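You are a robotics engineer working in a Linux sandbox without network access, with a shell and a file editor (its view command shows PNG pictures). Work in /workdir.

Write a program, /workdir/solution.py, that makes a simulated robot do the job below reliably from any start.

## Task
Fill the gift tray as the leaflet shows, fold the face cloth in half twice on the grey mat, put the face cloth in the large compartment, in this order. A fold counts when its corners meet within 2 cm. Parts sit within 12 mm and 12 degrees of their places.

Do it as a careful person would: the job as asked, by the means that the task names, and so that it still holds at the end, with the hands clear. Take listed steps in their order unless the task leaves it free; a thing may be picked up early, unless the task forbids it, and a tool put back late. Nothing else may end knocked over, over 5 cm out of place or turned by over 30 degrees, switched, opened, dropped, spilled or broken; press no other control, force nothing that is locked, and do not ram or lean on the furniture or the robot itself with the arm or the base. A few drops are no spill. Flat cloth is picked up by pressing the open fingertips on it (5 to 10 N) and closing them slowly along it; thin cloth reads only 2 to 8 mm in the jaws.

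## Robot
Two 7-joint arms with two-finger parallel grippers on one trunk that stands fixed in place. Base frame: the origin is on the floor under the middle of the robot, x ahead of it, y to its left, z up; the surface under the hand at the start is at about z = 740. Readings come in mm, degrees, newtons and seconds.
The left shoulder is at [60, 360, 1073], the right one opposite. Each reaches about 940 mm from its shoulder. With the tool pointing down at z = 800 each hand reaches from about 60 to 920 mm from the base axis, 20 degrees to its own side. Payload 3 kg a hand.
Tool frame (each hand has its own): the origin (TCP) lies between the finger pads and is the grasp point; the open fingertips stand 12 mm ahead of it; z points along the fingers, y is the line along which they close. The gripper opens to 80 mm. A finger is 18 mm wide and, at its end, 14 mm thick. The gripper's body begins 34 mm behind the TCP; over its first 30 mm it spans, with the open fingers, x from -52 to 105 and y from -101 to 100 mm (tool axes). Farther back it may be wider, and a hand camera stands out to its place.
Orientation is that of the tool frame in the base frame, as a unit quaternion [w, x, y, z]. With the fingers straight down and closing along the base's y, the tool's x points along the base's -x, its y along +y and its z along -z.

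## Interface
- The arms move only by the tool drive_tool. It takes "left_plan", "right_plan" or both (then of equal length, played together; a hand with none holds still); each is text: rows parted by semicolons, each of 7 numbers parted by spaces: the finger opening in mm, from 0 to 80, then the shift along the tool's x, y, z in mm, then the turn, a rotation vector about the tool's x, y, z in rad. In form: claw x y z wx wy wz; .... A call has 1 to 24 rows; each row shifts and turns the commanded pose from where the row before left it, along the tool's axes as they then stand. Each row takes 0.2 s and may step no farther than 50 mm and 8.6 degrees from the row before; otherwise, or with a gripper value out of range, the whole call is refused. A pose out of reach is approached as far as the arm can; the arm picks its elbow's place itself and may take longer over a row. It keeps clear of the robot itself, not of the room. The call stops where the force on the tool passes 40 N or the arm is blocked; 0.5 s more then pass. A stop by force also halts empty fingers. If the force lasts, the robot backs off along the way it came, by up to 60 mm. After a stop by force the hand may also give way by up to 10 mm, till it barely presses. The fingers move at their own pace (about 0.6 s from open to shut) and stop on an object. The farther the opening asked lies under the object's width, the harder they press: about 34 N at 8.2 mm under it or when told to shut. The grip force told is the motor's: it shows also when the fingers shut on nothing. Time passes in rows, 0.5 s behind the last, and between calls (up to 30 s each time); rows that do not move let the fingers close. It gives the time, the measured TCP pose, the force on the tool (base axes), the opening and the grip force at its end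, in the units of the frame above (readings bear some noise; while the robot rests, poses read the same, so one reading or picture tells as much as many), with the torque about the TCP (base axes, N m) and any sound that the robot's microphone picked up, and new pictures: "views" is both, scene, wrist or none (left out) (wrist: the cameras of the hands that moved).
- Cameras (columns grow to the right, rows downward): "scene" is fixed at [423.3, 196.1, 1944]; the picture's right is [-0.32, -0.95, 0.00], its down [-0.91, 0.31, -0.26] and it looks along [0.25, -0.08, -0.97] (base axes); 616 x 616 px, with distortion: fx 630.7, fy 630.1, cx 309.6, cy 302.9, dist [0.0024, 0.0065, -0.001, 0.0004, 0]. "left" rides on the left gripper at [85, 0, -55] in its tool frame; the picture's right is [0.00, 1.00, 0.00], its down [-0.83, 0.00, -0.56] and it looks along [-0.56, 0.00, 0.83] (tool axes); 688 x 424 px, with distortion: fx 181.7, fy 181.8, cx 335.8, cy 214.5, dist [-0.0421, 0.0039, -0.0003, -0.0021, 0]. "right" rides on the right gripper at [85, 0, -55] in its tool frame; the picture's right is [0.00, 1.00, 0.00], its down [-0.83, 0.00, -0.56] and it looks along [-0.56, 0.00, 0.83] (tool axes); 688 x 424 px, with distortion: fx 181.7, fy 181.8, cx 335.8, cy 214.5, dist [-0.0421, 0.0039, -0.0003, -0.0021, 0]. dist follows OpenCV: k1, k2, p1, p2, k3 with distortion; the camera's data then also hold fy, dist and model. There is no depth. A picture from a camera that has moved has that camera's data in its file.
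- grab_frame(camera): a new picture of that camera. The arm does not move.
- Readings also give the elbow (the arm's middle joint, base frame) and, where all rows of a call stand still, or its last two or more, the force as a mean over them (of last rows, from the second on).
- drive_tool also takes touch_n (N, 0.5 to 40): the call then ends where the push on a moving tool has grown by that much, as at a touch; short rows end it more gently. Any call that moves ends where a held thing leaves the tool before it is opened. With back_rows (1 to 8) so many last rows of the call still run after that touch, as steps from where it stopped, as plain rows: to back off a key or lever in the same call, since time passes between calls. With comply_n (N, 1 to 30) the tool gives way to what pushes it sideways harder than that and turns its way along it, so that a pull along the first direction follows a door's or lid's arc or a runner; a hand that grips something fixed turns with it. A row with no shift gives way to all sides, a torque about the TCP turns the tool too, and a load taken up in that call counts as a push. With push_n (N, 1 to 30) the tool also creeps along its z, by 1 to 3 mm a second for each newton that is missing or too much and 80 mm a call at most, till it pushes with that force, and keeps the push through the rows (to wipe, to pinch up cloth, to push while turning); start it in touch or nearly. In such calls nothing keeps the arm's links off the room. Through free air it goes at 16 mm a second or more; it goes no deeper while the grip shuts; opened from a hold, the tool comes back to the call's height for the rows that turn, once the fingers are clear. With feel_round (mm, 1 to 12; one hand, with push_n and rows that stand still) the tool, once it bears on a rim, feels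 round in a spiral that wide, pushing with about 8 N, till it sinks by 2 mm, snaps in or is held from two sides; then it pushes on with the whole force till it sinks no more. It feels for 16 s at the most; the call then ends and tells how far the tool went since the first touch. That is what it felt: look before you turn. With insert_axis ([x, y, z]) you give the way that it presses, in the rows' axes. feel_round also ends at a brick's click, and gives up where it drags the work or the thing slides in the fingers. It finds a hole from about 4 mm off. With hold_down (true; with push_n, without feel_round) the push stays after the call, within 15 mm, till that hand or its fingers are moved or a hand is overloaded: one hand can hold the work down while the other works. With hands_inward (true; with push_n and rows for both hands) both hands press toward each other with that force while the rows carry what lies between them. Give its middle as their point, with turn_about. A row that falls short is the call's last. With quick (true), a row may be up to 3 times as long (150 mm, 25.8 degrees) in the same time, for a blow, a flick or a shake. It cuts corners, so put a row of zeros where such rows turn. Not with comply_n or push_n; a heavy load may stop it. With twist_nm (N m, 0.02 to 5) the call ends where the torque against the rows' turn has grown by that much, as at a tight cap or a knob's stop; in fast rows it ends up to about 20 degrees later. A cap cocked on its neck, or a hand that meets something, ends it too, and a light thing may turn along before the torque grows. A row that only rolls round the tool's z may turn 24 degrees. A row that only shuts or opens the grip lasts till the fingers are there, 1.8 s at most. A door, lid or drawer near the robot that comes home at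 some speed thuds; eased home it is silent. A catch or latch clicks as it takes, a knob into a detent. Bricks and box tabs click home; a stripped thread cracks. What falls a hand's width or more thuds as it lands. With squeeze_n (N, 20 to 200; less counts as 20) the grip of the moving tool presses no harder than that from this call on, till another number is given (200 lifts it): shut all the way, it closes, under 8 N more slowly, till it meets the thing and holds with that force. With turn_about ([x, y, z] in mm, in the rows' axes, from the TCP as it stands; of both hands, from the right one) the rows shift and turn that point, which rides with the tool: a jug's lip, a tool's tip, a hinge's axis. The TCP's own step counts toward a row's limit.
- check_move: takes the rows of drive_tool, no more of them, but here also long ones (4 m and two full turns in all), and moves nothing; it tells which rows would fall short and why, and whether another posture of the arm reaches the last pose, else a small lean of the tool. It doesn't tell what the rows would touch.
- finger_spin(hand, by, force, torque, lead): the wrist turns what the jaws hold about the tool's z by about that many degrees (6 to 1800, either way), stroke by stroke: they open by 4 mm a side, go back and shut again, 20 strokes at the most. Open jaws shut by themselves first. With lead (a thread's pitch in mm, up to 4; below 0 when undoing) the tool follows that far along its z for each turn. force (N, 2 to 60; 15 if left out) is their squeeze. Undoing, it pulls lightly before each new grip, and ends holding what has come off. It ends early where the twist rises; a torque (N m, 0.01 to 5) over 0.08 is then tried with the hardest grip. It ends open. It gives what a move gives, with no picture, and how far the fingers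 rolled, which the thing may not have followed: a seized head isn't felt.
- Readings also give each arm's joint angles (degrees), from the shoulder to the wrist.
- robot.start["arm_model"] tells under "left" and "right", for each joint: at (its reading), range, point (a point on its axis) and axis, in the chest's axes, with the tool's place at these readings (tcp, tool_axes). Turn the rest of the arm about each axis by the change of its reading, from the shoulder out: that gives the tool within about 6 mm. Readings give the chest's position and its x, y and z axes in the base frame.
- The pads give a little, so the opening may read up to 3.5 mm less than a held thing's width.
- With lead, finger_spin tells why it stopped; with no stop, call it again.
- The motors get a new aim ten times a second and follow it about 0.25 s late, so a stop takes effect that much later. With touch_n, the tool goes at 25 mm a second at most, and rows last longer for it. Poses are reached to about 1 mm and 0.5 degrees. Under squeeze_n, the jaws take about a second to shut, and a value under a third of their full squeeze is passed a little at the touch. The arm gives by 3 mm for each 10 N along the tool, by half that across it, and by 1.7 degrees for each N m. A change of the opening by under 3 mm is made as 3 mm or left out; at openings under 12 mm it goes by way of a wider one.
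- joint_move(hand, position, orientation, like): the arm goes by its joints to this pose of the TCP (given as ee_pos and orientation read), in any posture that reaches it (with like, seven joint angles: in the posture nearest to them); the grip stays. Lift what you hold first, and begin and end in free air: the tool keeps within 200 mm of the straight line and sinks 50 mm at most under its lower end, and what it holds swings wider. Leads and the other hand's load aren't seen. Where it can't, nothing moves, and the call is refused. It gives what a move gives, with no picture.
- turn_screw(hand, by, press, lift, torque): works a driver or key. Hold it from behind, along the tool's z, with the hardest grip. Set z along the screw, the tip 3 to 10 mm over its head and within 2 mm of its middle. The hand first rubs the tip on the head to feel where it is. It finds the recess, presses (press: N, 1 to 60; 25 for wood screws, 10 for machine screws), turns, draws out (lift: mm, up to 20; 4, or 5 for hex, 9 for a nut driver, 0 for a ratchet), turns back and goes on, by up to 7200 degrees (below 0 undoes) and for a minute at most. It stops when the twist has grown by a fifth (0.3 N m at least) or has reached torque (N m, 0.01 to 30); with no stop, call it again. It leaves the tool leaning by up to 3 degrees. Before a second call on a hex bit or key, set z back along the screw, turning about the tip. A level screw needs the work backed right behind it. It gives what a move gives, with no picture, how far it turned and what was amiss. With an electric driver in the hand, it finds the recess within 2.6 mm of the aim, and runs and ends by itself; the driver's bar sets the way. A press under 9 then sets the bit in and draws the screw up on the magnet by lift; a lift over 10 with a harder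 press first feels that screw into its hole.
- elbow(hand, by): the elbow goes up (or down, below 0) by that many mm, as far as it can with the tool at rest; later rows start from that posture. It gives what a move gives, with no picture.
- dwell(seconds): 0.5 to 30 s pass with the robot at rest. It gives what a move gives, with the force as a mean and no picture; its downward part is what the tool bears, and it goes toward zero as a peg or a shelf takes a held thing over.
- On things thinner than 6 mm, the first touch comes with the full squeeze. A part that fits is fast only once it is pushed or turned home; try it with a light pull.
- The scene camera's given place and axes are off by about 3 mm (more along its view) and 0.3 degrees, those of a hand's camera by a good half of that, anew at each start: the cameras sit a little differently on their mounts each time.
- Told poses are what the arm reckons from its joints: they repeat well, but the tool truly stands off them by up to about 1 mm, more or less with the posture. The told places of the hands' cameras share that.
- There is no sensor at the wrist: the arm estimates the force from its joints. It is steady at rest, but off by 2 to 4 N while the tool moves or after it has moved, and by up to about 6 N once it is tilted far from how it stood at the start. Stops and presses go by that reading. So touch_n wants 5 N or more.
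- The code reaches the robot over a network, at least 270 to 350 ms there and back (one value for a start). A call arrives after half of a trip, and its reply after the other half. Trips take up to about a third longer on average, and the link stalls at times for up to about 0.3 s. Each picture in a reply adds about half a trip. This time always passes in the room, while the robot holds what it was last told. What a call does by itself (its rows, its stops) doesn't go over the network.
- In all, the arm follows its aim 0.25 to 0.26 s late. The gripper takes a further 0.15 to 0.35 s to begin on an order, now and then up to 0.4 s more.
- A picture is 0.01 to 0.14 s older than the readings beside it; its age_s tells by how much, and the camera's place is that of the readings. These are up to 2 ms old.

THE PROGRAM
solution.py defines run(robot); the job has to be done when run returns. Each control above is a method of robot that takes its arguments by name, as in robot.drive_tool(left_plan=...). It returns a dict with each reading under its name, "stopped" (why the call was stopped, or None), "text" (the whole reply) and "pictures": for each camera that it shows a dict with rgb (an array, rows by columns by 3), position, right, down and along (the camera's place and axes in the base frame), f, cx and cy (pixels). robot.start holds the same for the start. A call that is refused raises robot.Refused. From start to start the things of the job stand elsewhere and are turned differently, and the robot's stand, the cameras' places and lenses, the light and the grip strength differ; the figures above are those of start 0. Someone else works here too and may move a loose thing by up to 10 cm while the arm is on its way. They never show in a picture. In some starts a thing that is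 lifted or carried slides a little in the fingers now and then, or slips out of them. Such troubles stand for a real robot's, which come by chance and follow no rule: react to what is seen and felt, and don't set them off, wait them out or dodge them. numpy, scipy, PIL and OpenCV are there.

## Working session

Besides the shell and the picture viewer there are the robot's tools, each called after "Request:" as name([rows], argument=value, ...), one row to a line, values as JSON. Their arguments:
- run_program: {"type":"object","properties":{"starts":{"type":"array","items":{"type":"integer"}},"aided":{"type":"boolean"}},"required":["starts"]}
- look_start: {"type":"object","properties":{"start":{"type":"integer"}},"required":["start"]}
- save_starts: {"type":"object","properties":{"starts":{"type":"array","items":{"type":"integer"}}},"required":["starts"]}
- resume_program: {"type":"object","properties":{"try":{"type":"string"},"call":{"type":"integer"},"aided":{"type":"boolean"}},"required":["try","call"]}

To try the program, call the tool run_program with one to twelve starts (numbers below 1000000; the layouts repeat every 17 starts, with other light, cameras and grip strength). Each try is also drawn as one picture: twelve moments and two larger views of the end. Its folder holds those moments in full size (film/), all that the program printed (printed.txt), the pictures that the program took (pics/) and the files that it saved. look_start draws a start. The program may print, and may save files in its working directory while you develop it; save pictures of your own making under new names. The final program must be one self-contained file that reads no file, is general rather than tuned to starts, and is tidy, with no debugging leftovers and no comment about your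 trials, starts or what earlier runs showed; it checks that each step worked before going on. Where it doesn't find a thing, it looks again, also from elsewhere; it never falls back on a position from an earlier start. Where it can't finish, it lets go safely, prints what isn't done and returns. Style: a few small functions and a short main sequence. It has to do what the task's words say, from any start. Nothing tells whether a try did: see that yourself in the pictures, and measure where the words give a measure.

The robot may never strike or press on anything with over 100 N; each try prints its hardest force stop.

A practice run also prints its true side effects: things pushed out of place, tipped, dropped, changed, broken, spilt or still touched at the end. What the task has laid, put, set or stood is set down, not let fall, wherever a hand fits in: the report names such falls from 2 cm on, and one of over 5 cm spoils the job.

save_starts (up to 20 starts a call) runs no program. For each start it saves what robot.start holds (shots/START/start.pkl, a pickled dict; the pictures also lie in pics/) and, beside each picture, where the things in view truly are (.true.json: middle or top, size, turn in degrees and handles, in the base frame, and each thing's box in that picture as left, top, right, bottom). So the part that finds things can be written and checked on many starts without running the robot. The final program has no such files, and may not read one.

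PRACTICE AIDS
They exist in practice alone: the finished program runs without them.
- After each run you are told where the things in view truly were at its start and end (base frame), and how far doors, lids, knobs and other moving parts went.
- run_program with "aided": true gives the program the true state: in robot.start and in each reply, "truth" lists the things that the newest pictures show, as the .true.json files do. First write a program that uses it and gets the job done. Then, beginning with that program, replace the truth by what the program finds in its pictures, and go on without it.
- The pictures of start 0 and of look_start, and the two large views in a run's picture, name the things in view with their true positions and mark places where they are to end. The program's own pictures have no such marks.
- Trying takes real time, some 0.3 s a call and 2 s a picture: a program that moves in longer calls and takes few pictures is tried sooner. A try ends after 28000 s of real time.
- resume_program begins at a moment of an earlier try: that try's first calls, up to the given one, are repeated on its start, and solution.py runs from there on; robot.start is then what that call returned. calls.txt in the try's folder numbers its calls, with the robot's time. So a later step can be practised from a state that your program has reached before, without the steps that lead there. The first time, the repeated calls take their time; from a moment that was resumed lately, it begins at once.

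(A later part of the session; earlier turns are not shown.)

Request:
run_program(starts=[0,3,4,6,7,15,16,9], aided=true)

```text
start 0: the program ran to its end; ended at 1082 s after 491 calls; force stops 0; side effects: none; picture: runs/018_start0/film.png
truly, at the start (base frame, mm): soap dish middle [870.0, 426.0, 752.0], turned -58.0 degrees; gift soap middle [736.0, 364.0, 752.0], turned -3.0 degrees; lip balm stick middle [582.0, 407.0, 770.0], turned -60.0 degrees; face cloth middle [677.0, 124.0, 764.0], its own corners [[686.0, 186.0, 746.0], [627.0, 113.0, 745.0], [721.0, -12.0, 745.0], [746.0, 189.0, 745.0]], 32% lying open; grey mat top [705.0, 90.0, 742.0], turned -90.0 degrees; large compartment top [628.0, -225.0, 746.0], turned -90.0 degrees; gift tray middle [675.0, -225.0, 754.0], turned -90.0 degrees; thumb nut middle [545.0, 695.0, 748.0], turned -90.0 degrees; brown mailer left inner wall middle [630.0, -454.0, 741.0], turned to -0.0 degrees (shut 90.0, open 0.0); side wall middle [627.0, 532.0, 768.0], turned -90.0 degrees; brown mailer left wall top middle [630.0, -485.0, 741.0], turned to -0.0 degrees (shut 90.0, open 0.0)
truly, at the end (base frame, mm): soap dish middle [767.0, -204.0, 758.0], turned -90.0 degrees; gift soap middle [639.0, -63.0, 754.0], turned -4.0 degrees; lip balm stick middle [582.0, 407.0, 770.0], turned -60.0 degrees; face cloth middle [677.0, 124.0, 764.0], its own corners [[686.0, 186.0, 746.0], [627.0, 113.0, 745.0], [721.0, -12.0, 745.0], [746.0, 189.0, 745.0]], 32% lying open; grey mat top [705.0, 90.0, 742.0], turned -90.0 degrees; large compartment top [628.0, -223.0, 746.0], turned -90.0 degrees; gift tray middle [675.0, -223.0, 754.0], turned -90.0 degrees; side wall middle [627.0, 532.0, 768.0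], turned -90.0 degrees; side wall middle [672.0, 532.0, 768.0], turned -90.0 degrees; gift tray leaflet middle [999.0, 15.0, 873.0], turned -90.0 degrees; long divider middle [717.0, 532.0, 768.0], turned -90.0 degrees; board holder middle [695.0, 532.0, 749.0], turned -90.0 degrees; long divider middle [762.0, 532.0, 768.0], turned -90.0 degrees; brown mailer left inner wall middle [630.0, -454.0, 741.0], turned to -0.0 degrees (shut 90.0, open 0.0); brown mailer left wall top middle [630.0, -485.0, 741.0], turned to -0.0 degrees (shut 90.0, open 0.0)
truly, parts that move: brown mailer left inner wall turns from 90 (shut) to 0 (open) degrees: -0 at the start, -0 to -0 on the way, -0 at the end; brown mailer left wall top turns from 90 (shut) to 0 (open) degrees: -0 at the start, -0 to -0 on the way, -0 at the end; brown mailer left front ear turns from 90 (shut) to 0 (open) degrees: -0 at the start, -0 to -0 on the way, -0 at the end; brown mailer left outer wall turns from 90 (shut) to 0 (open) degrees: -0 at the start, -0 to -0 on the way, -0 at the end; brown mailer left back ear turns from 90 (shut) to 0 (open) degrees: 0 at the start, 0 to 0 on the way, 0 at the end; brown mailer left lid wing turns from 90 (shut) to 0 (open) degrees: 0 at the start, 0 to 0 on the way, 0 at the end; brown mailer lid turns from 90 (shut) to 0 (open) degrees: -0 at the start, -0 to -0 on the way, -0 at the end; brown mailer front wall turns from 90 (shut) to 0 (open) degrees: 0 at the start, 0 to 0 on the way, 0 at the end
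Looking again: stopped in row 4 (left hand): the held thing left the tool; the commanded pose is now the measured one
Looking again: stopped in row 9 (right hand): the held thing left the tool; the commanded pose is now the measured one
Looking again: the gift soap did not go in
Looking again: the gift soap did not go in
Looking again: the gift soap did not go in
Looking again: the gift soap did not go in
Looking again: the gift soap did not go in
Looking again: the gift soap did not go in
Looking again: the gift soap did not go in
Looking again: the gift soap did not go in
Looking again: the gift soap did not go in
Looking again: the gift soap did not go in
Looking again: the gift soap did not go in
CRASH Traceback (most recent call last):
REAL 1628

start 3: the program ran to its end; ended at 547 s after 300 calls; force stops 0; side effects: none; picture: runs/018_start3/film.png
truly, at the start (base frame, mm): soap dish middle [930.0, 214.0, 752.0], turned 33.0 degrees; gift soap middle [511.0, 251.0, 752.0], turned -73.0 degrees; lip balm stick middle [644.0, 275.0, 770.0], turned 88.0 degrees; face cloth middle [663.0, -52.0, 764.0], its own corners [[683.0, 19.0, 749.0], [615.0, -43.0, 745.0], [661.0, -184.0, 745.0], [742.0, 0.0, 749.0]], 31% lying open; grey mat top [655.0, -10.0, 742.0], turned -90.0 degrees; large compartment top [578.0, -325.0, 746.0], turned -90.0 degrees; thumb nut middle [495.0, 595.0, 748.0], turned -90.0 degrees; gift tray middle [625.0, -325.0, 754.0], turned -90.0 degrees; side wall middle [577.0, 432.0, 768.0], turned -90.0 degrees; slab mould base middle [645.0, 700.0, 784.0], turned -90.0 degrees; short divider middle [555.0, 880.0, 768.0], turned 0.0 degrees; side wall middle [622.0, 432.0, 768.0], turned -90.0 degrees; short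 divider middle [555.0, 920.0, 768.0], turned 0.0 degrees; gift tray leaflet middle [946.0, -125.0, 873.0], turned -91.0 degrees
truly, at the end (base frame, mm): soap dish middle [930.0, 214.0, 752.0], turned 33.0 degrees; gift soap middle [511.0, 251.0, 752.0], turned -73.0 degrees; lip balm stick middle [644.0, 275.0, 770.0], turned 88.0 degrees; face cloth middle [663.0, -52.0, 764.0], its own corners [[683.0, 19.0, 749.0], [615.0, -43.0, 745.0], [661.0, -184.0, 745.0], [742.0, 0.0, 749.0]], 31% lying open; grey mat top [655.0, -10.0, 742.0], turned -90.0 degrees; large compartment top [578.0, -325.0, 746.0], turned -90.0 degrees; gift tray middle [625.0, -325.0, 754.0], turned -90.0 degrees; long divider middle [712.0, 432.0, 768.0], turned -90.0 degrees; gift tray leaflet middle [949.0, -137.0, 873.0], turned -91.0 degrees; long divider middle [667.0, 432.0, 768.0], turned -90.0 degrees; brown mailer left inner wall middle [580.0, -554.0, 741.0], turned to -0.0 degrees (shut 90.0, open 0.0); board holder middle [645.0, 432.0, 749.0], turned -90.0 degrees; side wall middle [622.0, 432.0, 768.0], turned -90.0 degrees; brown mailer left wall top middle [580.0, -585.0, 741.0], turned to -0.0 degrees (shut 90.0, open 0.0); brown mailer left outer wall middle [580.0, -617.0, 741.0], turned to -0.0 degrees (shut 90.0, open 0.0); brown mailer left front ear middle [500.0, -628.0, 741.0], turned to -0.0 degrees (shut 90.0, open 0.0)
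truly, parts that move: brown mailer left inner wall turns from 90 (shut) to 0 (open) degrees: -0 at the start, -0 to -0 on the way, -0 at the end; brown mailer left wall top turns from 90 (shut) to 0 (open) degrees: -0 at the start, -0 to -0 on the way, -0 at the end; brown mailer left outer wall turns from 90 (shut) to 0 (open) degrees: -0 at the start, -0 to -0 on the way, -0 at the end; brown mailer left back ear turns from 90 (shut) to 0 (open) degrees: 0 at the start, 0 to 0 on the way, 0 at the end; brown mailer left lid wing turns from 90 (shut) to 0 (open) degrees: 0 at the start, 0 to 0 on the way, 0 at the end; brown mailer left front ear turns from 90 (shut) to 0 (open) degrees: -0 at the start, -0 to -0 on the way, -0 at the end
Looking again: the soap dish was not found
Looking again: the hand did not get to the soap dish
Looking again: the soap dish was not found
Looking again: the soap dish was not found
Looking again: the hand did not get to the soap dish
Looking again: the soap dish was not found
Looking again: the soap dish was not found
Looking again: the hand did not get to the soap dish
Looking again: the soap dish was not found
Looking again: the soap dish was not found
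Looking again: the hand did not get to the soap dish
Looking again: the soap dish was not found
Looking again: the soap dish was not found
Looking again: the hand did not get to the soap dish
CRASH Traceback (most recent call last):
REAL 898

start 4: the program ran to its end; ended at 650 s after 289 calls; force stops 0; side effects: none; picture: runs/018_start4/film.png
truly, at the start (base frame, mm): soap dish middle [788.0, 217.0, 752.0], turned -8.0 degrees; gift soap middle [633.0, 234.0, 752.0], turned 96.0 degrees; lip balm stick middle [593.0, 310.0, 770.0], turned 96.0 degrees; face cloth middle [763.0, 12.0, 763.0], its own corners [[795.0, 73.0, 748.0], [708.0, 30.0, 745.0], [721.0, -113.0, 745.0], [853.0, 44.0, 747.0]], 32% lying open; grey mat top [705.0, -10.0, 742.0], turned -90.0 degrees; large compartment top [628.0, -325.0, 746.0], turned -90.0 degrees; side wall middle [627.0, 432.0, 768.0], turned -90.0 degrees; side wall middle [672.0, 432.0, 768.0], turned -90.0 degrees; gift tray middle [675.0, -325.0, 754.0], turned -90.0 degrees; long divider middle [717.0, 432.0, 768.0], turned -90.0 degrees; board holder middle [695.0, 432.0, 749.0], turned -90.0 degrees; long divider middle [762.0, 432.0, 768.0], turned -90.0 degrees; thumb nut middle [545.0, 595.0, 748.0], turned -90.0 degrees
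truly, at the end (base frame, mm): soap dish middle [766.0, -305.0, 758.0], turned -90.0 degrees; gift soap middle [768.0, -303.0, 774.0], turned 90.0 degrees; lip balm stick middle [766.0, -391.0, 776.0], turned 97.0 degrees; face cloth middle [763.0, 12.0, 763.0], its own corners [[795.0, 73.0, 748.0], [708.0, 30.0, 745.0], [721.0, -113.0, 745.0], [853.0, 44.0, 747.0]], 32% lying open; grey mat top [705.0, -10.0, 742.0], turned -90.0 degrees; large compartment top [626.0, -323.0, 746.0], turned -90.0 degrees; gift tray middle [673.0, -323.0, 754.0], turned -90.0 degrees; brown mailer left inner wall middle [630.0, -554.0, 741.0], turned to -0.0 degrees (shut 90.0, open 0.0); brown mailer left wall top middle [630.0, -585.0, 741.0], turned to -0.0 degrees (shut 90.0, open 0.0); brown mailer left back ear middle [709.0, -628.0, 741.0], turned to 0.0 degrees (shut 90.0, open 0.0); brown mailer left lid wing middle [789.0, -637.0, 741.0], turned to 0.0 degrees (shut 90.0, open 0.0); brown mailer left outer wall middle [630.0, -617.0, 741.0], turned to -0.0 degrees (shut 90.0, open 0.0); side wall middle [627.0, 432.0, 768.0], turned -90.0 degrees; side wall middle [672.0, 432.0, 768.0], turned -90.0 degrees; long divider middle [717.0, 432.0, 768.0], turned -90.0 degrees; board holder middle [695.0, 432.0, 749.0], turned -90.0 degrees
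truly, parts that move: brown mailer left inner wall turns from 90 (shut) to 0 (open) degrees: -0 at the start, -0 to -0 on the way, -0 at the end; brown mailer left wall top turns from 90 (shut) to 0 (open) degrees: -0 at the start, -0 to -0 on the way, -0 at the end; brown mailer left outer wall turns from 90 (shut) to 0 (open) degrees: -0 at the start, -0 to -0 on the way, -0 at the end; brown mailer left back ear turns from 90 (shut) to 0 (open) degrees: 0 at the start, 0 to 0 on the way, 0 at the end; brown mailer left lid wing turns from 90 (shut) to 0 (open) degrees: 0 at the start, 0 to 0 on the way, 0 at the end; brown mailer left front ear turns from 90 (shut) to 0 (open) degrees: -0 at the start, -0 to -0 on the way, -0 at the end; brown mailer lid turns from 90 (shut) to 0 (open) degrees: -0 at the start, -0 to -0 on the way, -0 at the end
Looking again: the gift soap did not go in
Looking again: the lip balm is not where it was expected
Looking again: the ring of the gift tray was not seen
Looking again: the ring of the gift tray was not seen
Looking again: the ring of the gift tray was not seen
Looking again: the ring of the gift tray was not seen
Looking again: the ring of the gift tray was not seen
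Looking again: the ring of the gift tray was not seen
Looking again: the ring of the gift tray was not seen
Looking again: the ring of the gift tray was not seen
Looking again: the ring of the gift tray was not seen
Looking again: the ring of the gift tray was not seen
Looking again: the ring of the gift tray was not seen
CRASH Traceback (most recent call last):
REAL 1057

start 6: the program ran to its end; ended at 986 s after 469 calls; force stops 0; side effects: none; picture: runs/018_start6/film.png
truly, at the start (base frame, mm): soap dish middle [698.0, 213.0, 752.0], turned 88.0 degrees; gift soap middle [600.0, 202.0, 752.0], turned 57.0 degrees; lip balm stick middle [809.0, 247.0, 770.0], turned 98.0 degrees; face cloth middle [727.0, -23.0, 764.0], its own corners [[764.0, 47.0, 747.0], [679.0, -2.0, 745.0], [674.0, -145.0, 745.0], [820.0, 0.0, 747.0]], 32% lying open; grey mat top [655.0, -60.0, 742.0], turned -90.0 degrees; large compartment top [578.0, -375.0, 746.0], turned -90.0 degrees; side wall middle [577.0, 382.0, 768.0], turned -90.0 degrees; side wall middle [622.0, 382.0, 768.0], turned -90.0 degrees; long divider middle [667.0, 382.0, 768.0], turned -90.0 degrees; board holder middle [645.0, 382.0, 749.0], turned -90.0 degrees; long divider middle [712.0, 382.0, 768.0], turned -90.0 degrees; gift tray middle [625.0, -375.0, 754.0], turned -90.0 degrees
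truly, at the end (base frame, mm): soap dish middle [719.0, -354.0, 758.0], turned 90.0 degrees; gift soap middle [719.0, -352.0, 774.0], turned 88.0 degrees; lip balm stick middle [708.0, 101.0, 753.0], turned -114.0 degrees; face cloth middle [727.0, -23.0, 764.0], its own corners [[763.0, 47.0, 747.0], [679.0, -2.0, 745.0], [674.0, -145.0, 745.0], [820.0, 0.0, 747.0]], 32% lying open; grey mat top [655.0, -60.0, 742.0], turned -90.0 degrees; large compartment top [577.0, -372.0, 746.0], turned -91.0 degrees; long divider middle [712.0, 382.0, 768.0], turned -90.0 degrees; gift tray middle [624.0, -372.0, 754.0], turned -91.0 degrees; long divider middle [667.0, 382.0, 768.0], turned -90.0 degrees; side wall middle [622.0, 382.0, 768.0], turned -90.0 degrees; board holder middle [645.0, 382.0, 749.0], turned -90.0 degrees; side wall middle [577.0, 382.0, 768.0], turned -90.0 degrees; gift tray leaflet middle [942.0, -179.0, 873.0], turned -93.0 degrees; brown mailer left inner wall middle [580.0, -604.0, 741.0], turned to -0.0 degrees (shut 90.0, open 0.0); brown mailer left wall top middle [580.0, -635.0, 741.0], turned to -0.0 degrees (shut 90.0, open 0.0); brown mailer left outer wall middle [580.0, -667.0, 741.0], turned to -0.0 degrees (shut 90.0, open 0.0)
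truly, parts that move: brown mailer left inner wall turns from 90 (shut) to 0 (open) degrees: -0 at the start, -0 to -0 on the way, -0 at the end; brown mailer left wall top turns from 90 (shut) to 0 (open) degrees: -0 at the start, -0 to -0 on the way, -0 at the end; brown mailer left back ear turns from 90 (shut) to 0 (open) degrees: 0 at the start, 0 to 0 on the way, 0 at the end; brown mailer left lid wing turns from 90 (shut) to 0 (open) degrees: 0 at the start, 0 to 0 on the way, 0 at the end; brown mailer left outer wall turns from 90 (shut) to 0 (open) degrees: -0 at the start, -0 to -0 on the way, -0 at the end; brown mailer left front ear turns from 90 (shut) to 0 (open) degrees: -0 at the start, -0 to -0 on the way, -0 at the end
Looking again: stopped in row 4 (left hand): the held thing left the tool; the commanded pose is now the measured one
Looking again: stopped in row 4 (right hand): the held thing left the tool; the commanded pose is now the measured one
Looking again: stopped in row 4 (right hand): the held thing left the tool; the commanded pose is now the measured one
Looking again: stopped in row 10 (left hand): the held thing left the tool; the commanded pose is now the measured one
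Looking again: the lip balm is out of reach
Looking again: the lip balm is out of reach
Looking again: the lip balm is out of reach
Looking again: the lip balm is out of reach
Looking again: the lip balm is out of reach
Looking again: the lip balm is out of reach
Looking again: the lip balm is out of reach
Looking again: the lip balm is out of reach
Looking again: the lip balm is out of reach
Looking again: the lip balm is out of reach
Looking again: the lip balm is out of reach
Looking again: the lip balm is out of reach
Looking again: the lip balm is out of reach
CRASH Traceback (most recent call last):
REAL 1579

start 7: the program ran to its end; ended at 1094 s after 493 calls; force stops 0; side effects: none; picture: runs/018_start7/film.png
truly, at the start (base frame, mm): soap dish middle [516.0, 263.0, 752.0], turned 1.0 degrees; gift soap middle [621.0, 237.0, 752.0], turned 162.0 degrees; lip balm stick middle [639.0, 296.0, 770.0], turned -176.0 degrees; face cloth middle [709.0, 44.0, 764.0], its own corners [[749.0, 108.0, 748.0], [661.0, 67.0, 745.0], [653.0, -75.0, 745.0], [804.0, 64.0, 747.0]], 32% lying open; grey mat top [655.0, -10.0, 742.0], turned -90.0 degrees; large compartment top [578.0, -325.0, 746.0], turned -90.0 degrees; gift tray middle [625.0, -325.0, 754.0], turned -90.0 degrees; side wall middle [577.0, 432.0, 768.0], turned -90.0 degrees; side wall middle [622.0, 432.0, 768.0], turned -90.0 degrees; long divider middle [667.0, 432.0, 768.0], turned -90.0 degrees; board holder middle [645.0, 432.0, 749.0], turned -90.0 degrees; long divider middle [712.0, 432.0, 768.0], turned -90.0 degrees; brown mailer left inner wall middle [580.0, -554.0, 741.0], turned to -0.0 degrees (shut 90.0, open 0.0)
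truly, at the end (base frame, mm): soap dish middle [714.0, -302.0, 758.0], turned -89.0 degrees; gift soap middle [564.0, -30.0, 754.0], turned 160.0 degrees; lip balm stick middle [639.0, 296.0, 770.0], turned -176.0 degrees; face cloth middle [709.0, 44.0, 764.0], its own corners [[749.0, 108.0, 748.0], [661.0, 67.0, 745.0], [653.0, -75.0, 745.0], [804.0, 64.0, 747.0]], 32% lying open; grey mat top [655.0, -10.0, 742.0], turned -90.0 degrees; large compartment top [577.0, -321.0, 746.0], turned -90.0 degrees; side wall middle [577.0, 432.0, 768.0], turned -90.0 degrees; side wall middle [622.0, 432.0, 768.0], turned -90.0 degrees; long divider middle [667.0, 432.0, 768.0], turned -90.0 degrees; gift tray middle [624.0, -321.0, 754.0], turned -90.0 degrees; board holder middle [645.0, 432.0, 749.0], turned -90.0 degrees; long divider middle [712.0, 432.0, 768.0], turned -90.0 degrees; gift tray leaflet middle [939.0, -94.0, 873.0], turned -92.0 degrees; thumb nut middle [495.0, 595.0, 748.0], turned -90.0 degrees
truly, parts that move: brown mailer left inner wall turns from 90 (shut) to 0 (open) degrees: -0 at the start, -0 to -0 on the way, -0 at the end; brown mailer left wall top turns from 90 (shut) to 0 (open) degrees: -0 at the start, -0 to -0 on the way, -0 at the end; brown mailer left outer wall turns from 90 (shut) to 0 (open) degrees: -0 at the start, -0 to -0 on the way, -0 at the end; brown mailer left back ear turns from 90 (shut) to 0 (open) degrees: 0 at the start, 0 to 0 on the way, 0 at the end; brown mailer left lid wing turns from 90 (shut) to 0 (open) degrees: 0 at the start, 0 to 0 on the way, 0 at the end; brown mailer left front ear turns from 90 (shut) to 0 (open) degrees: -0 at the start, -0 to -0 on the way, -0 at the end
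Looking again: the gift soap did not go in
Looking again: the gift soap did not go in
Looking again: the gift soap did not go in
Looking again: the gift soap did not go in
Looking again: the gift soap did not go in
Looking again: the gift soap is not in the fingers
Looking again: the gift soap did not go in
Looking again: the gift soap did not go in
Looking again: the gift soap did not go in
Looking again: the gift soap did not go in
Looking again: the gift soap did not go in
Looking again: the gift soap did not go in
Looking again: the gift soap did not go in
CRASH Traceback (most recent call last):
REAL 1715

start 15: the program ran to its end; ended at 1040 s after 485 calls; force stops 0; side effects: none; picture: runs/018_start15/film.png
truly, at the start (base frame, mm): soap dish middle [679.0, 305.0, 752.0], turned -142.0 degrees; gift soap middle [551.0, 291.0, 752.0], turned -106.0 degrees; lip balm stick middle [935.0, 211.0, 770.0], turned 36.0 degrees; face cloth middle [687.0, 95.0, 764.0], its own corners [[714.0, 154.0, 746.0], [633.0, 110.0, 745.0], [655.0, -39.0, 745.0], [758.0, 121.0, 745.0]], 31% lying open; grey mat top [655.0, 40.0, 742.0], turned -90.0 degrees; large compartment top [578.0, -275.0, 746.0], turned -90.0 degrees; thumb nut middle [495.0, 645.0, 748.0], turned -90.0 degrees; gift tray middle [625.0, -275.0, 754.0], turned -90.0 degrees; short divider middle [555.0, 930.0, 768.0], turned 0.0 degrees; slab mould base middle [645.0, 750.0, 784.0], turned -90.0 degrees; short divider middle [555.0, 970.0, 768.0], turned 0.0 degrees; board holder middle [555.0, 990.0, 749.0], turned 0.0 degrees; side wall middle [577.0, 482.0, 768.0], turned -90.0 degrees; side wall middle [622.0, 482.0, 768.0], turned -90.0 degrees; long divider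 middle [667.0, 482.0, 768.0], turned -90.0 degrees; board holder middle [645.0, 482.0, 749.0], turned -90.0 degrees
truly, at the end (base frame, mm): soap dish middle [717.0, -254.0, 758.0], turned -89.0 degrees; gift soap middle [571.0, -81.0, 754.0], turned -98.0 degrees; lip balm stick middle [935.0, 211.0, 770.0], turned 36.0 degrees; face cloth middle [687.0, 95.0, 764.0], its own corners [[714.0, 154.0, 746.0], [633.0, 110.0, 745.0], [655.0, -39.0, 745.0], [758.0, 121.0, 745.0]], 31% lying open; grey mat top [655.0, 40.0, 742.0], turned -90.0 degrees; large compartment top [579.0, -274.0, 746.0], turned -90.0 degrees; gift tray middle [626.0, -274.0, 754.0], turned -90.0 degrees; side wall middle [577.0, 482.0, 768.0], turned -90.0 degrees; side wall middle [622.0, 482.0, 768.0], turned -90.0 degrees; long divider middle [667.0, 482.0, 768.0], turned -90.0 degrees; board holder middle [645.0, 482.0, 749.0], turned -90.0 degrees; long divider middle [712.0, 482.0, 768.0], turned -90.0 degrees; gift tray leaflet middle [944.0, -43.0, 873.0], turned -88.0 degrees; thumb nut middle [495.0, 645.0, 748.0], turned -90.0 degrees; brown mailer left inner wall middle [580.0, -504.0, 741.0], turned to -0.0 degrees (shut 90.0, open 0.0)
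truly, parts that move: brown mailer left inner wall turns from 90 (shut) to 0 (open) degrees: -0 at the start, -0 to -0 on the way, -0 at the end; brown mailer left wall top turns from 90 (shut) to 0 (open) degrees: -0 at the start, -0 to -0 on the way, -0 at the end; brown mailer left outer wall turns from 90 (shut) to 0 (open) degrees: -0 at the start, -0 to -0 on the way, -0 at the end; brown mailer left front ear turns from 90 (shut) to 0 (open) degrees: -0 at the start, -0 to -0 on the way, -0 at the end; brown mailer left back ear turns from 90 (shut) to 0 (open) degrees: 0 at the start, 0 to 0 on the way, 0 at the end; brown mailer left lid wing turns from 90 (shut) to 0 (open) degrees: 0 at the start, 0 to 0 on the way, 0 at the end
Looking again: the gift soap did not go in
Looking again: the gift soap did not go in
Looking again: the gift soap did not go in
Looking again: the gift soap did not go in
Looking again: the gift soap did not go in
Looking again: the gift soap did not go in
Looking again: stopped in row 4 (right hand): the held thing left the tool; the commanded pose is now the measured one
Looking again: the gift soap did not go in
Looking again: the gift soap did not go in
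Looking again: the gift soap did not go in
Looking again: the gift soap did not go in
Looking again: the gift soap did not go in
Looking again: the gift soap did not go in
CRASH Traceback (most recent call last):
REAL 1616

start 16: the program ran to its end; ended at 1111 s after 526 calls; force stops 0; side effects: none; picture: runs/018_start16/film.png
truly, at the start (base frame, mm): soap dish middle [588.0, 214.0, 753.0], turned 143.0 degrees; gift soap middle [763.0, 243.0, 752.0], turned -22.0 degrees; lip balm stick middle [498.0, 297.0, 770.0], turned -23.0 degrees; face cloth middle [698.0, -2.0, 763.0], its own corners [[718.0, 62.0, 747.0], [642.0, 5.0, 745.0], [700.0, -137.0, 745.0], [776.0, 52.0, 746.0]], 32% lying open; grey mat top [655.0, -10.0, 742.0], turned -90.0 degrees; large compartment top [578.0, -325.0, 746.0], turned -90.0 degrees; side wall middle [622.0, 432.0, 768.0], turned -90.0 degrees; side wall middle [577.0, 432.0, 768.0], turned -90.0 degrees; long divider middle [667.0, 432.0, 768.0], turned -90.0 degrees; long divider middle [712.0, 432.0, 768.0], turned -90.0 degrees; board holder middle [645.0, 432.0, 749.0], turned -90.0 degrees; gift tray middle [625.0, -325.0, 754.0], turned -90.0 degrees; thumb nut middle [495.0, 595.0, 748.0], turned -90.0 degrees
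truly, at the end (base frame, mm): soap dish middle [719.0, -304.0, 758.0], turned 90.0 degrees; gift soap middle [582.0, -136.0, 754.0], turned -10.0 degrees; lip balm stick middle [498.0, 297.0, 770.0], turned -23.0 degrees; face cloth middle [698.0, -2.0, 763.0], its own corners [[718.0, 62.0, 747.0], [642.0, 5.0, 745.0], [700.0, -137.0, 745.0], [776.0, 52.0, 746.0]], 32% lying open; grey mat top [655.0, -10.0, 742.0], turned -90.0 degrees; large compartment top [579.0, -323.0, 746.0], turned -90.0 degrees; gift tray middle [626.0, -323.0, 754.0], turned -90.0 degrees; side wall middle [577.0, 432.0, 768.0], turned -90.0 degrees; side wall middle [622.0, 432.0, 768.0], turned -90.0 degrees; long divider middle [667.0, 432.0, 768.0], turned -90.0 degrees; board holder middle [645.0, 432.0, 749.0], turned -90.0 degrees; long divider middle [712.0, 432.0, 768.0], turned -90.0 degrees; gift tray leaflet middle [949.0, -85.0, 873.0], turned -90.0 degrees; thumb nut middle [495.0, 595.0, 748.0], turned -90.0 degrees; brown mailer left inner wall middle [580.0, -554.0, 741.0], turned to -0.0 degrees (shut 90.0, open 0.0)
truly, parts that move: brown mailer left inner wall turns from 90 (shut) to 0 (open) degrees: -0 at the start, -0 to -0 on the way, -0 at the end; brown mailer left wall top turns from 90 (shut) to 0 (open) degrees: -0 at the start, -0 to -0 on the way, -0 at the end; brown mailer left outer wall turns from 90 (shut) to 0 (open) degrees: -0 at the start, -0 to -0 on the way, -0 at the end; brown mailer left back ear turns from 90 (shut) to 0 (open) degrees: 0 at the start, 0 to 0 on the way, 0 at the end; brown mailer left lid wing turns from 90 (shut) to 0 (open) degrees: 0 at the start, 0 to 0 on the way, 0 at the end; brown mailer left front ear turns from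 90 (shut) to 0 (open) degrees: -0 at the start, -0 to -0 on the way, -0 at the end
Looking again: stopped in row 5 (left hand): the held thing left the tool; the commanded pose is now the measured one
Looking again: the gift soap did not go in
Looking again: the gift soap did not go in
Looking again: the gift soap did not go in
Looking again: the gift soap did not go in
Looking again: the gift soap did not go in
Looking again: the gift soap did not go in
Looking again: the gift soap did not go in
Looking again: the gift soap did not go in
Looking again: the gift soap did not go in
Looking again: the gift soap did not go in
Looking again: the gift soap did not go in
Looking again: the gift soap did not go in
Looking again: the gift soap did not go in
CRASH Traceback (most recent call last):
REAL 1750

start 9: the program ran to its end; ended at 1219 s after 512 calls; force stops 0; side effects: none; picture: runs/018_start9/film.png
truly, at the start (base frame, mm): soap dish middle [642.0, 260.0, 752.0], turned -4.0 degrees; gift soap middle [519.0, 240.0, 752.0], turned -32.0 degrees; lip balm stick middle [733.0, 293.0, 770.0], turned -12.0 degrees; face cloth middle [731.0, -50.0, 764.0], its own corners [[748.0, 23.0, 747.0], [680.0, -42.0, 745.0], [737.0, -186.0, 745.0], [813.0, 3.0, 746.0]], 33% lying open; grey mat top [655.0, -10.0, 742.0], turned -90.0 degrees; large compartment top [578.0, -325.0, 746.0], turned -90.0 degrees; thumb nut middle [495.0, 595.0, 748.0], turned -90.0 degrees; short divider middle [555.0, 880.0, 768.0], turned 0.0 degrees; short divider middle [555.0, 920.0, 768.0], turned 0.0 degrees; slab mould base middle [645.0, 700.0, 784.0], turned -90.0 degrees; board holder middle [555.0, 940.0, 749.0], turned 0.0 degrees; gift tray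 middle [625.0, -325.0, 754.0], turned -90.0 degrees; side wall middle [577.0, 432.0, 768.0], turned -90.0 degrees; clamp bar middle [780.0, 700.0, 746.0], turned -90.0 degrees; side wall middle [622.0, 432.0, 768.0], turned -90.0 degrees; long divider middle [667.0, 432.0, 768.0], turned -90.0 degrees
truly, at the end (base frame, mm): soap dish middle [720.0, -305.0, 758.0], turned -90.0 degrees; gift soap middle [640.0, 132.0, 754.0], turned -33.0 degrees; lip balm stick middle [733.0, 293.0, 770.0], turned -12.0 degrees; face cloth middle [731.0, -50.0, 764.0], its own corners [[748.0, 23.0, 747.0], [680.0, -42.0, 745.0], [737.0, -186.0, 745.0], [813.0, 3.0, 746.0]], 33% lying open; grey mat top [655.0, -10.0, 742.0], turned -90.0 degrees; large compartment top [579.0, -324.0, 746.0], turned -90.0 degrees; side wall middle [577.0, 432.0, 768.0], turned -90.0 degrees; side wall middle [622.0, 432.0, 768.0], turned -90.0 degrees; long divider middle [667.0, 432.0, 768.0], turned -90.0 degrees; board holder middle [645.0, 432.0, 749.0], turned -90.0 degrees; long divider middle [712.0, 432.0, 768.0], turned -90.0 degrees; gift tray leaflet middle [940.0, -81.0, 873.0], turned -89.0 degrees; thumb nut middle [495.0, 595.0, 748.0], turned -90.0 degrees
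truly, parts that move: brown mailer left inner wall turns from 90 (shut) to 0 (open) degrees: -0 at the start, -0 to -0 on the way, -0 at the end; brown mailer left wall top turns from 90 (shut) to 0 (open) degrees: -0 at the start, -0 to -0 on the way, -0 at the end; brown mailer left outer wall turns from 90 (shut) to 0 (open) degrees: -0 at the start, -0 to -0 on the way, -0 at the end; brown mailer left back ear turns from 90 (shut) to 0 (open) degrees: 0 at the start, 0 to 0 on the way, 0 at the end; brown mailer left lid wing turns from 90 (shut) to 0 (open) degrees: 0 at the start, 0 to 0 on the way, 0 at the end; brown mailer left front ear turns from 90 (shut) to 0 (open) degrees: -0 at the start, -0 to -0 on the way, -0 at the end
Looking again: the hand did not get to the soap dish
Looking again: the gift soap did not go in
Looking again: the gift soap did not go in
Looking again: the gift soap did not go in
Looking again: the gift soap did not go in
Looking again: the gift soap did not go in
Looking again: the gift soap did not go in
Looking again: the gift soap did not go in
Looking again: the gift soap did not go in
Looking again: the gift soap did not go in
Looking again: the gift soap did not go in
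Looking again: the gift soap did not go in
Looking again: the gift soap did not go in
Looking again: the gift soap did not go in
CRASH Traceback (most recent call last):
REAL 1862
```

```bash
cd /workdir && cat src/a_core.py
```

```text
"""Fill the gift tray, fold the face cloth twice on the mat and lay it in the tray.

Lengths are in mm and angles in degrees, all in the robot's base frame.
"""
from collections import namedtuple
from itertools import product

import cv2
import numpy as np
from scipy.optimize import least_squares
from scipy.spatial import cKDTree
from scipy.spatial.transform import Rotation as Rot

SIDE = {"left": 1, "right": -1}
TABLE, MAT_TOP, TRAVEL = 740.0, 742.0, 850.0
UP = np.array([0.0, 0.0, 1.0])
CLEAR_ROWS = 250  # the fingers show below this row of a wrist picture

# Hue from, hue to, saturation from, to, and brightness from, to, against the white table.
COLOURS = {
    "blue": (185, 228, 0.28, 1.0, 0.06, 9.0),
    "pink": (-25, 17, 0.13, 0.50, 0.30, 9.0),
    "yellow": (36, 60, 0.48, 1.0, 0.15, 9.0),
    "green": (66, 168, 0.07, 1.0, 0.08, 9.0),
    "grey": (175, 265, 0.05, 0.30, 0.12, 0.75),
    "brown": (-20, 45, 0.14, 1.0, 0.0, 0.72),
}

Pose = namedtuple("Pose", "pos rot")


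class Failed(Exception):
    """A step that could not be done."""


# ---------------------------------------------------------------- geometry

def vec(*parts):
    return np.hstack(parts).astype(float)


def norm(v):
    return np.linalg.norm(v, axis=-1)


def unit(v):
    return v / max(norm(v), 1e-9)


def turn(axis, degrees):
    return Rot.from_euler(axis, degrees, degrees=True)


def heading(v):
    return np.degrees(np.arctan2(v[1], v[0]))


def towards(yaw):
    return vec(np.cos(np.radians(yaw)), np.sin(np.radians(yaw)))


def wrap(angle, period=360):
    return (angle + period / 2) % period - period / 2


def down(yaw=0.0, lean=(0, 0)):
    """Fingers down, turned by yaw, their tips then swung along the vector lean."""
    return Rot.from_rotvec([lean[1], -lean[0], 0], degrees=True) * turn("z", yaw) * turn("y", 180)


def shoulder(hand):
    return vec(60, 360 * SIDE[hand], 1073)


def spare_reach(hand, pos, rot):
    """How much farther the arm could stretch from this pose of its tool."""
    x, y, z = rot.inv().apply(shoulder(hand) - pos).T
    return 719 - np.hypot(z + 210, np.hypot(x, y) - 88)


# ---------------------------------------------------------------- robot

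class View:
    """A wrist picture, undistorted and white-balanced."""

    def __init__(self, pic, white):
        lens = np.array([[pic["f"], 0, pic["cx"]], [0, pic.get("fy", pic["f"]), pic["cy"]], [0, 0, 1]])
        rgb = cv2.undistort(pic["rgb"], lens, vec(pic.get("dist", np.zeros(5))))[:CLEAR_ROWS]
        self.rgb = cv2.GaussianBlur(np.float32(rgb / white), (0, 0), 0.9)
        self.hsv = cv2.cvtColor(self.rgb, cv2.COLOR_RGB2HSV)
        self.eye = vec(pic["position"])
        self.matrix = lens @ np.array([pic["right"], pic["down"], pic["along"]])

    def pixels(self, points):
        q = (points - self.eye) @ self.matrix.T
        return q[..., :2] / np.maximum(q[..., 2:], 1)

    def ground(self, pixels, z):
        rays = np.c_[pixels, np.ones(len(pixels))] @ np.linalg.inv(self.matrix).T
        return self.eye + rays * (z - self.eye[2]) / np.minimum(rays[:, 2:], -1e-3)

    def inside(self, pixels):
        return np.all((pixels > 1) & (pixels < vec(self.hsv.shape[1::-1]) - 2), axis=-1)

    def mask(self, colour):
        h0, h1, s0, s1, v0, v1 = COLOURS[colour]
        h, s, v = cv2.split(self.hsv)
        hit = ((h - h0) % 360 < h1 - h0) & (s > s0) & (s <= s1) & (v > v0) & (v < v1)
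        return cv2.medianBlur(np.uint8(hit), 3)

    def sample(self, image, points):
        """The image's values where these points show, NaN where they are out of sight."""
        pixels = self.pixels(points)
        seen = self.inside(pixels)
        u, v = np.moveaxis(np.where(seen[..., None], pixels, 0).round().astype(int), -1, 0)
        return np.where(seen, image[v, u], np.nan)


class Bot:
    """The robot, moved by way points in the base frame."""

    def __init__(self, robot):
        self.robot, self.state = robot, robot.start
        self.grip = {hand: 80.0 for hand in SIDE}
        self.white = {}

    def pos(self, hand):
        return vec(self.state[hand + "_ee_pos"])

    def rot(self, hand):
        return Rot.from_quat(np.roll(self.state[hand + "_orientation"], -1))

    def width(self, hand):
        return self.state[hand + "_grip_width"]

    def force(self, hand):
        return vec(self.state[hand + "_contact_force"])

    def look(self, hand):
        pic = self.robot.grab_frame(camera=hand)["pictures"][hand]
        if hand not in self.white:
            band = cv2.blur(pic["rgb"], (5, 5))[100:CLEAR_ROWS].reshape(-1, 3)
            self.white[hand] = np.mean(band[band.min(1) >= np.percentile(band.min(1), 70)], axis=0)
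        return View(pic, self.white[hand])

    def go(self, paths, step=45.0, still=0, **options):
        """Run hand -> [(pos, rot, opening), ...]; None keeps a value. Returns why it stopped."""
        now = {hand: (self.pos(hand), self.rot(hand), self.grip[hand]) for hand in paths}
        rows = {hand: [] for hand in paths}
        for points in zip(*paths.values()):
            goal = {hand: [old if new is None else new for old, new in zip(now[hand], (*point, None, None))]
                    for hand, point in zip(paths, points)}
            count = max(max(norm(goal[h][0] - now[h][0]) / step,
                            norm(angles(h, goal[h][1]) - angles(h, now[h][1])) / 7) for h in paths)
            for hand in paths:
                rows[hand] += rows_between(hand, now[hand], goal[hand], max(1, int(np.ceil(count))))
            now = goal
        for hand in paths:
            self.grip[hand] = now[hand][2]
            rows[hand] += [f"{self.grip[hand]:.1f} 0 0 0 0 0 0"] * still
        for first in range(0, len(rows[hand]), 24):
            plans = {hand + "_plan": ";".join(rows[hand][first:first + 24]) for hand in paths}
            self.state = self.robot.drive_tool(**plans, **options)
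            if self.state["stopped"]:
                break
        return self.state["stopped"]

    def move(self, hand, pos=None, rot=None, opening=None, **options):
        return self.go({hand: [(pos, rot, opening)]}, **options)

    def reach(self, paths, **options):
        """Like go, but fails unless every hand gets to the end of its path."""
        stopped = self.go(paths, **options)
        if stopped or any(norm(self.pos(hand) - path[-1][0]) > 20 for hand, path in paths.items()):
            raise Failed(stopped or "a place was out of reach")

    def travel(self, goals):
        """Take each hand to its (pos, rot, opening), going up first and over what is on the table."""
        def over(pos):
            return vec(pos[:2], max(pos[2], TRAVEL))
        self.reach({hand: [(over(self.pos(hand)),), (over(pos), *rest), (pos,)]
                    for hand, (pos, *rest) in goals.items()})

    def park(self, *hands):
        goals = {hand: (vec(520, 330 * SIDE[hand], 1020), down(), 80) for hand in hands or SIDE}
        if any(norm(self.pos(hand) - goal[0]) > 60 for hand, goal in goals.items()):
            self.travel(goals)


def angles(hand, rot):
    """The yaw and lean of down() for this orientation, the yaw within the wrist's range."""
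    tips = rot.apply(UP)
    lean = unit(tips[:2]) * np.degrees(np.arccos(np.clip(-tips[2], -1, 1)))
    yaw = heading((down() * down(0, lean).inv() * rot).apply([-1, 0, 0]))
    return vec(wrap(yaw + 45 * SIDE[hand]) - 45 * SIDE[hand], lean)


def rows_between(hand, start, end, count):
    a, b = angles(hand, start[1]), angles(hand, end[1])
    rots = [down(x[0], x[1:]) for x in np.linspace(a, b, count + 1)]
    openings = np.linspace(start[2], end[2], count + 1)[1:]
    shift = (end[0] - start[0]) / count
    return [" ".join(f"{x:.5f}" for x in vec(opening, r0.inv().apply(shift), (r0.inv() * r1).as_rotvec()))
            for opening, r0, r1 in zip(openings, rots, rots[1:])]
```

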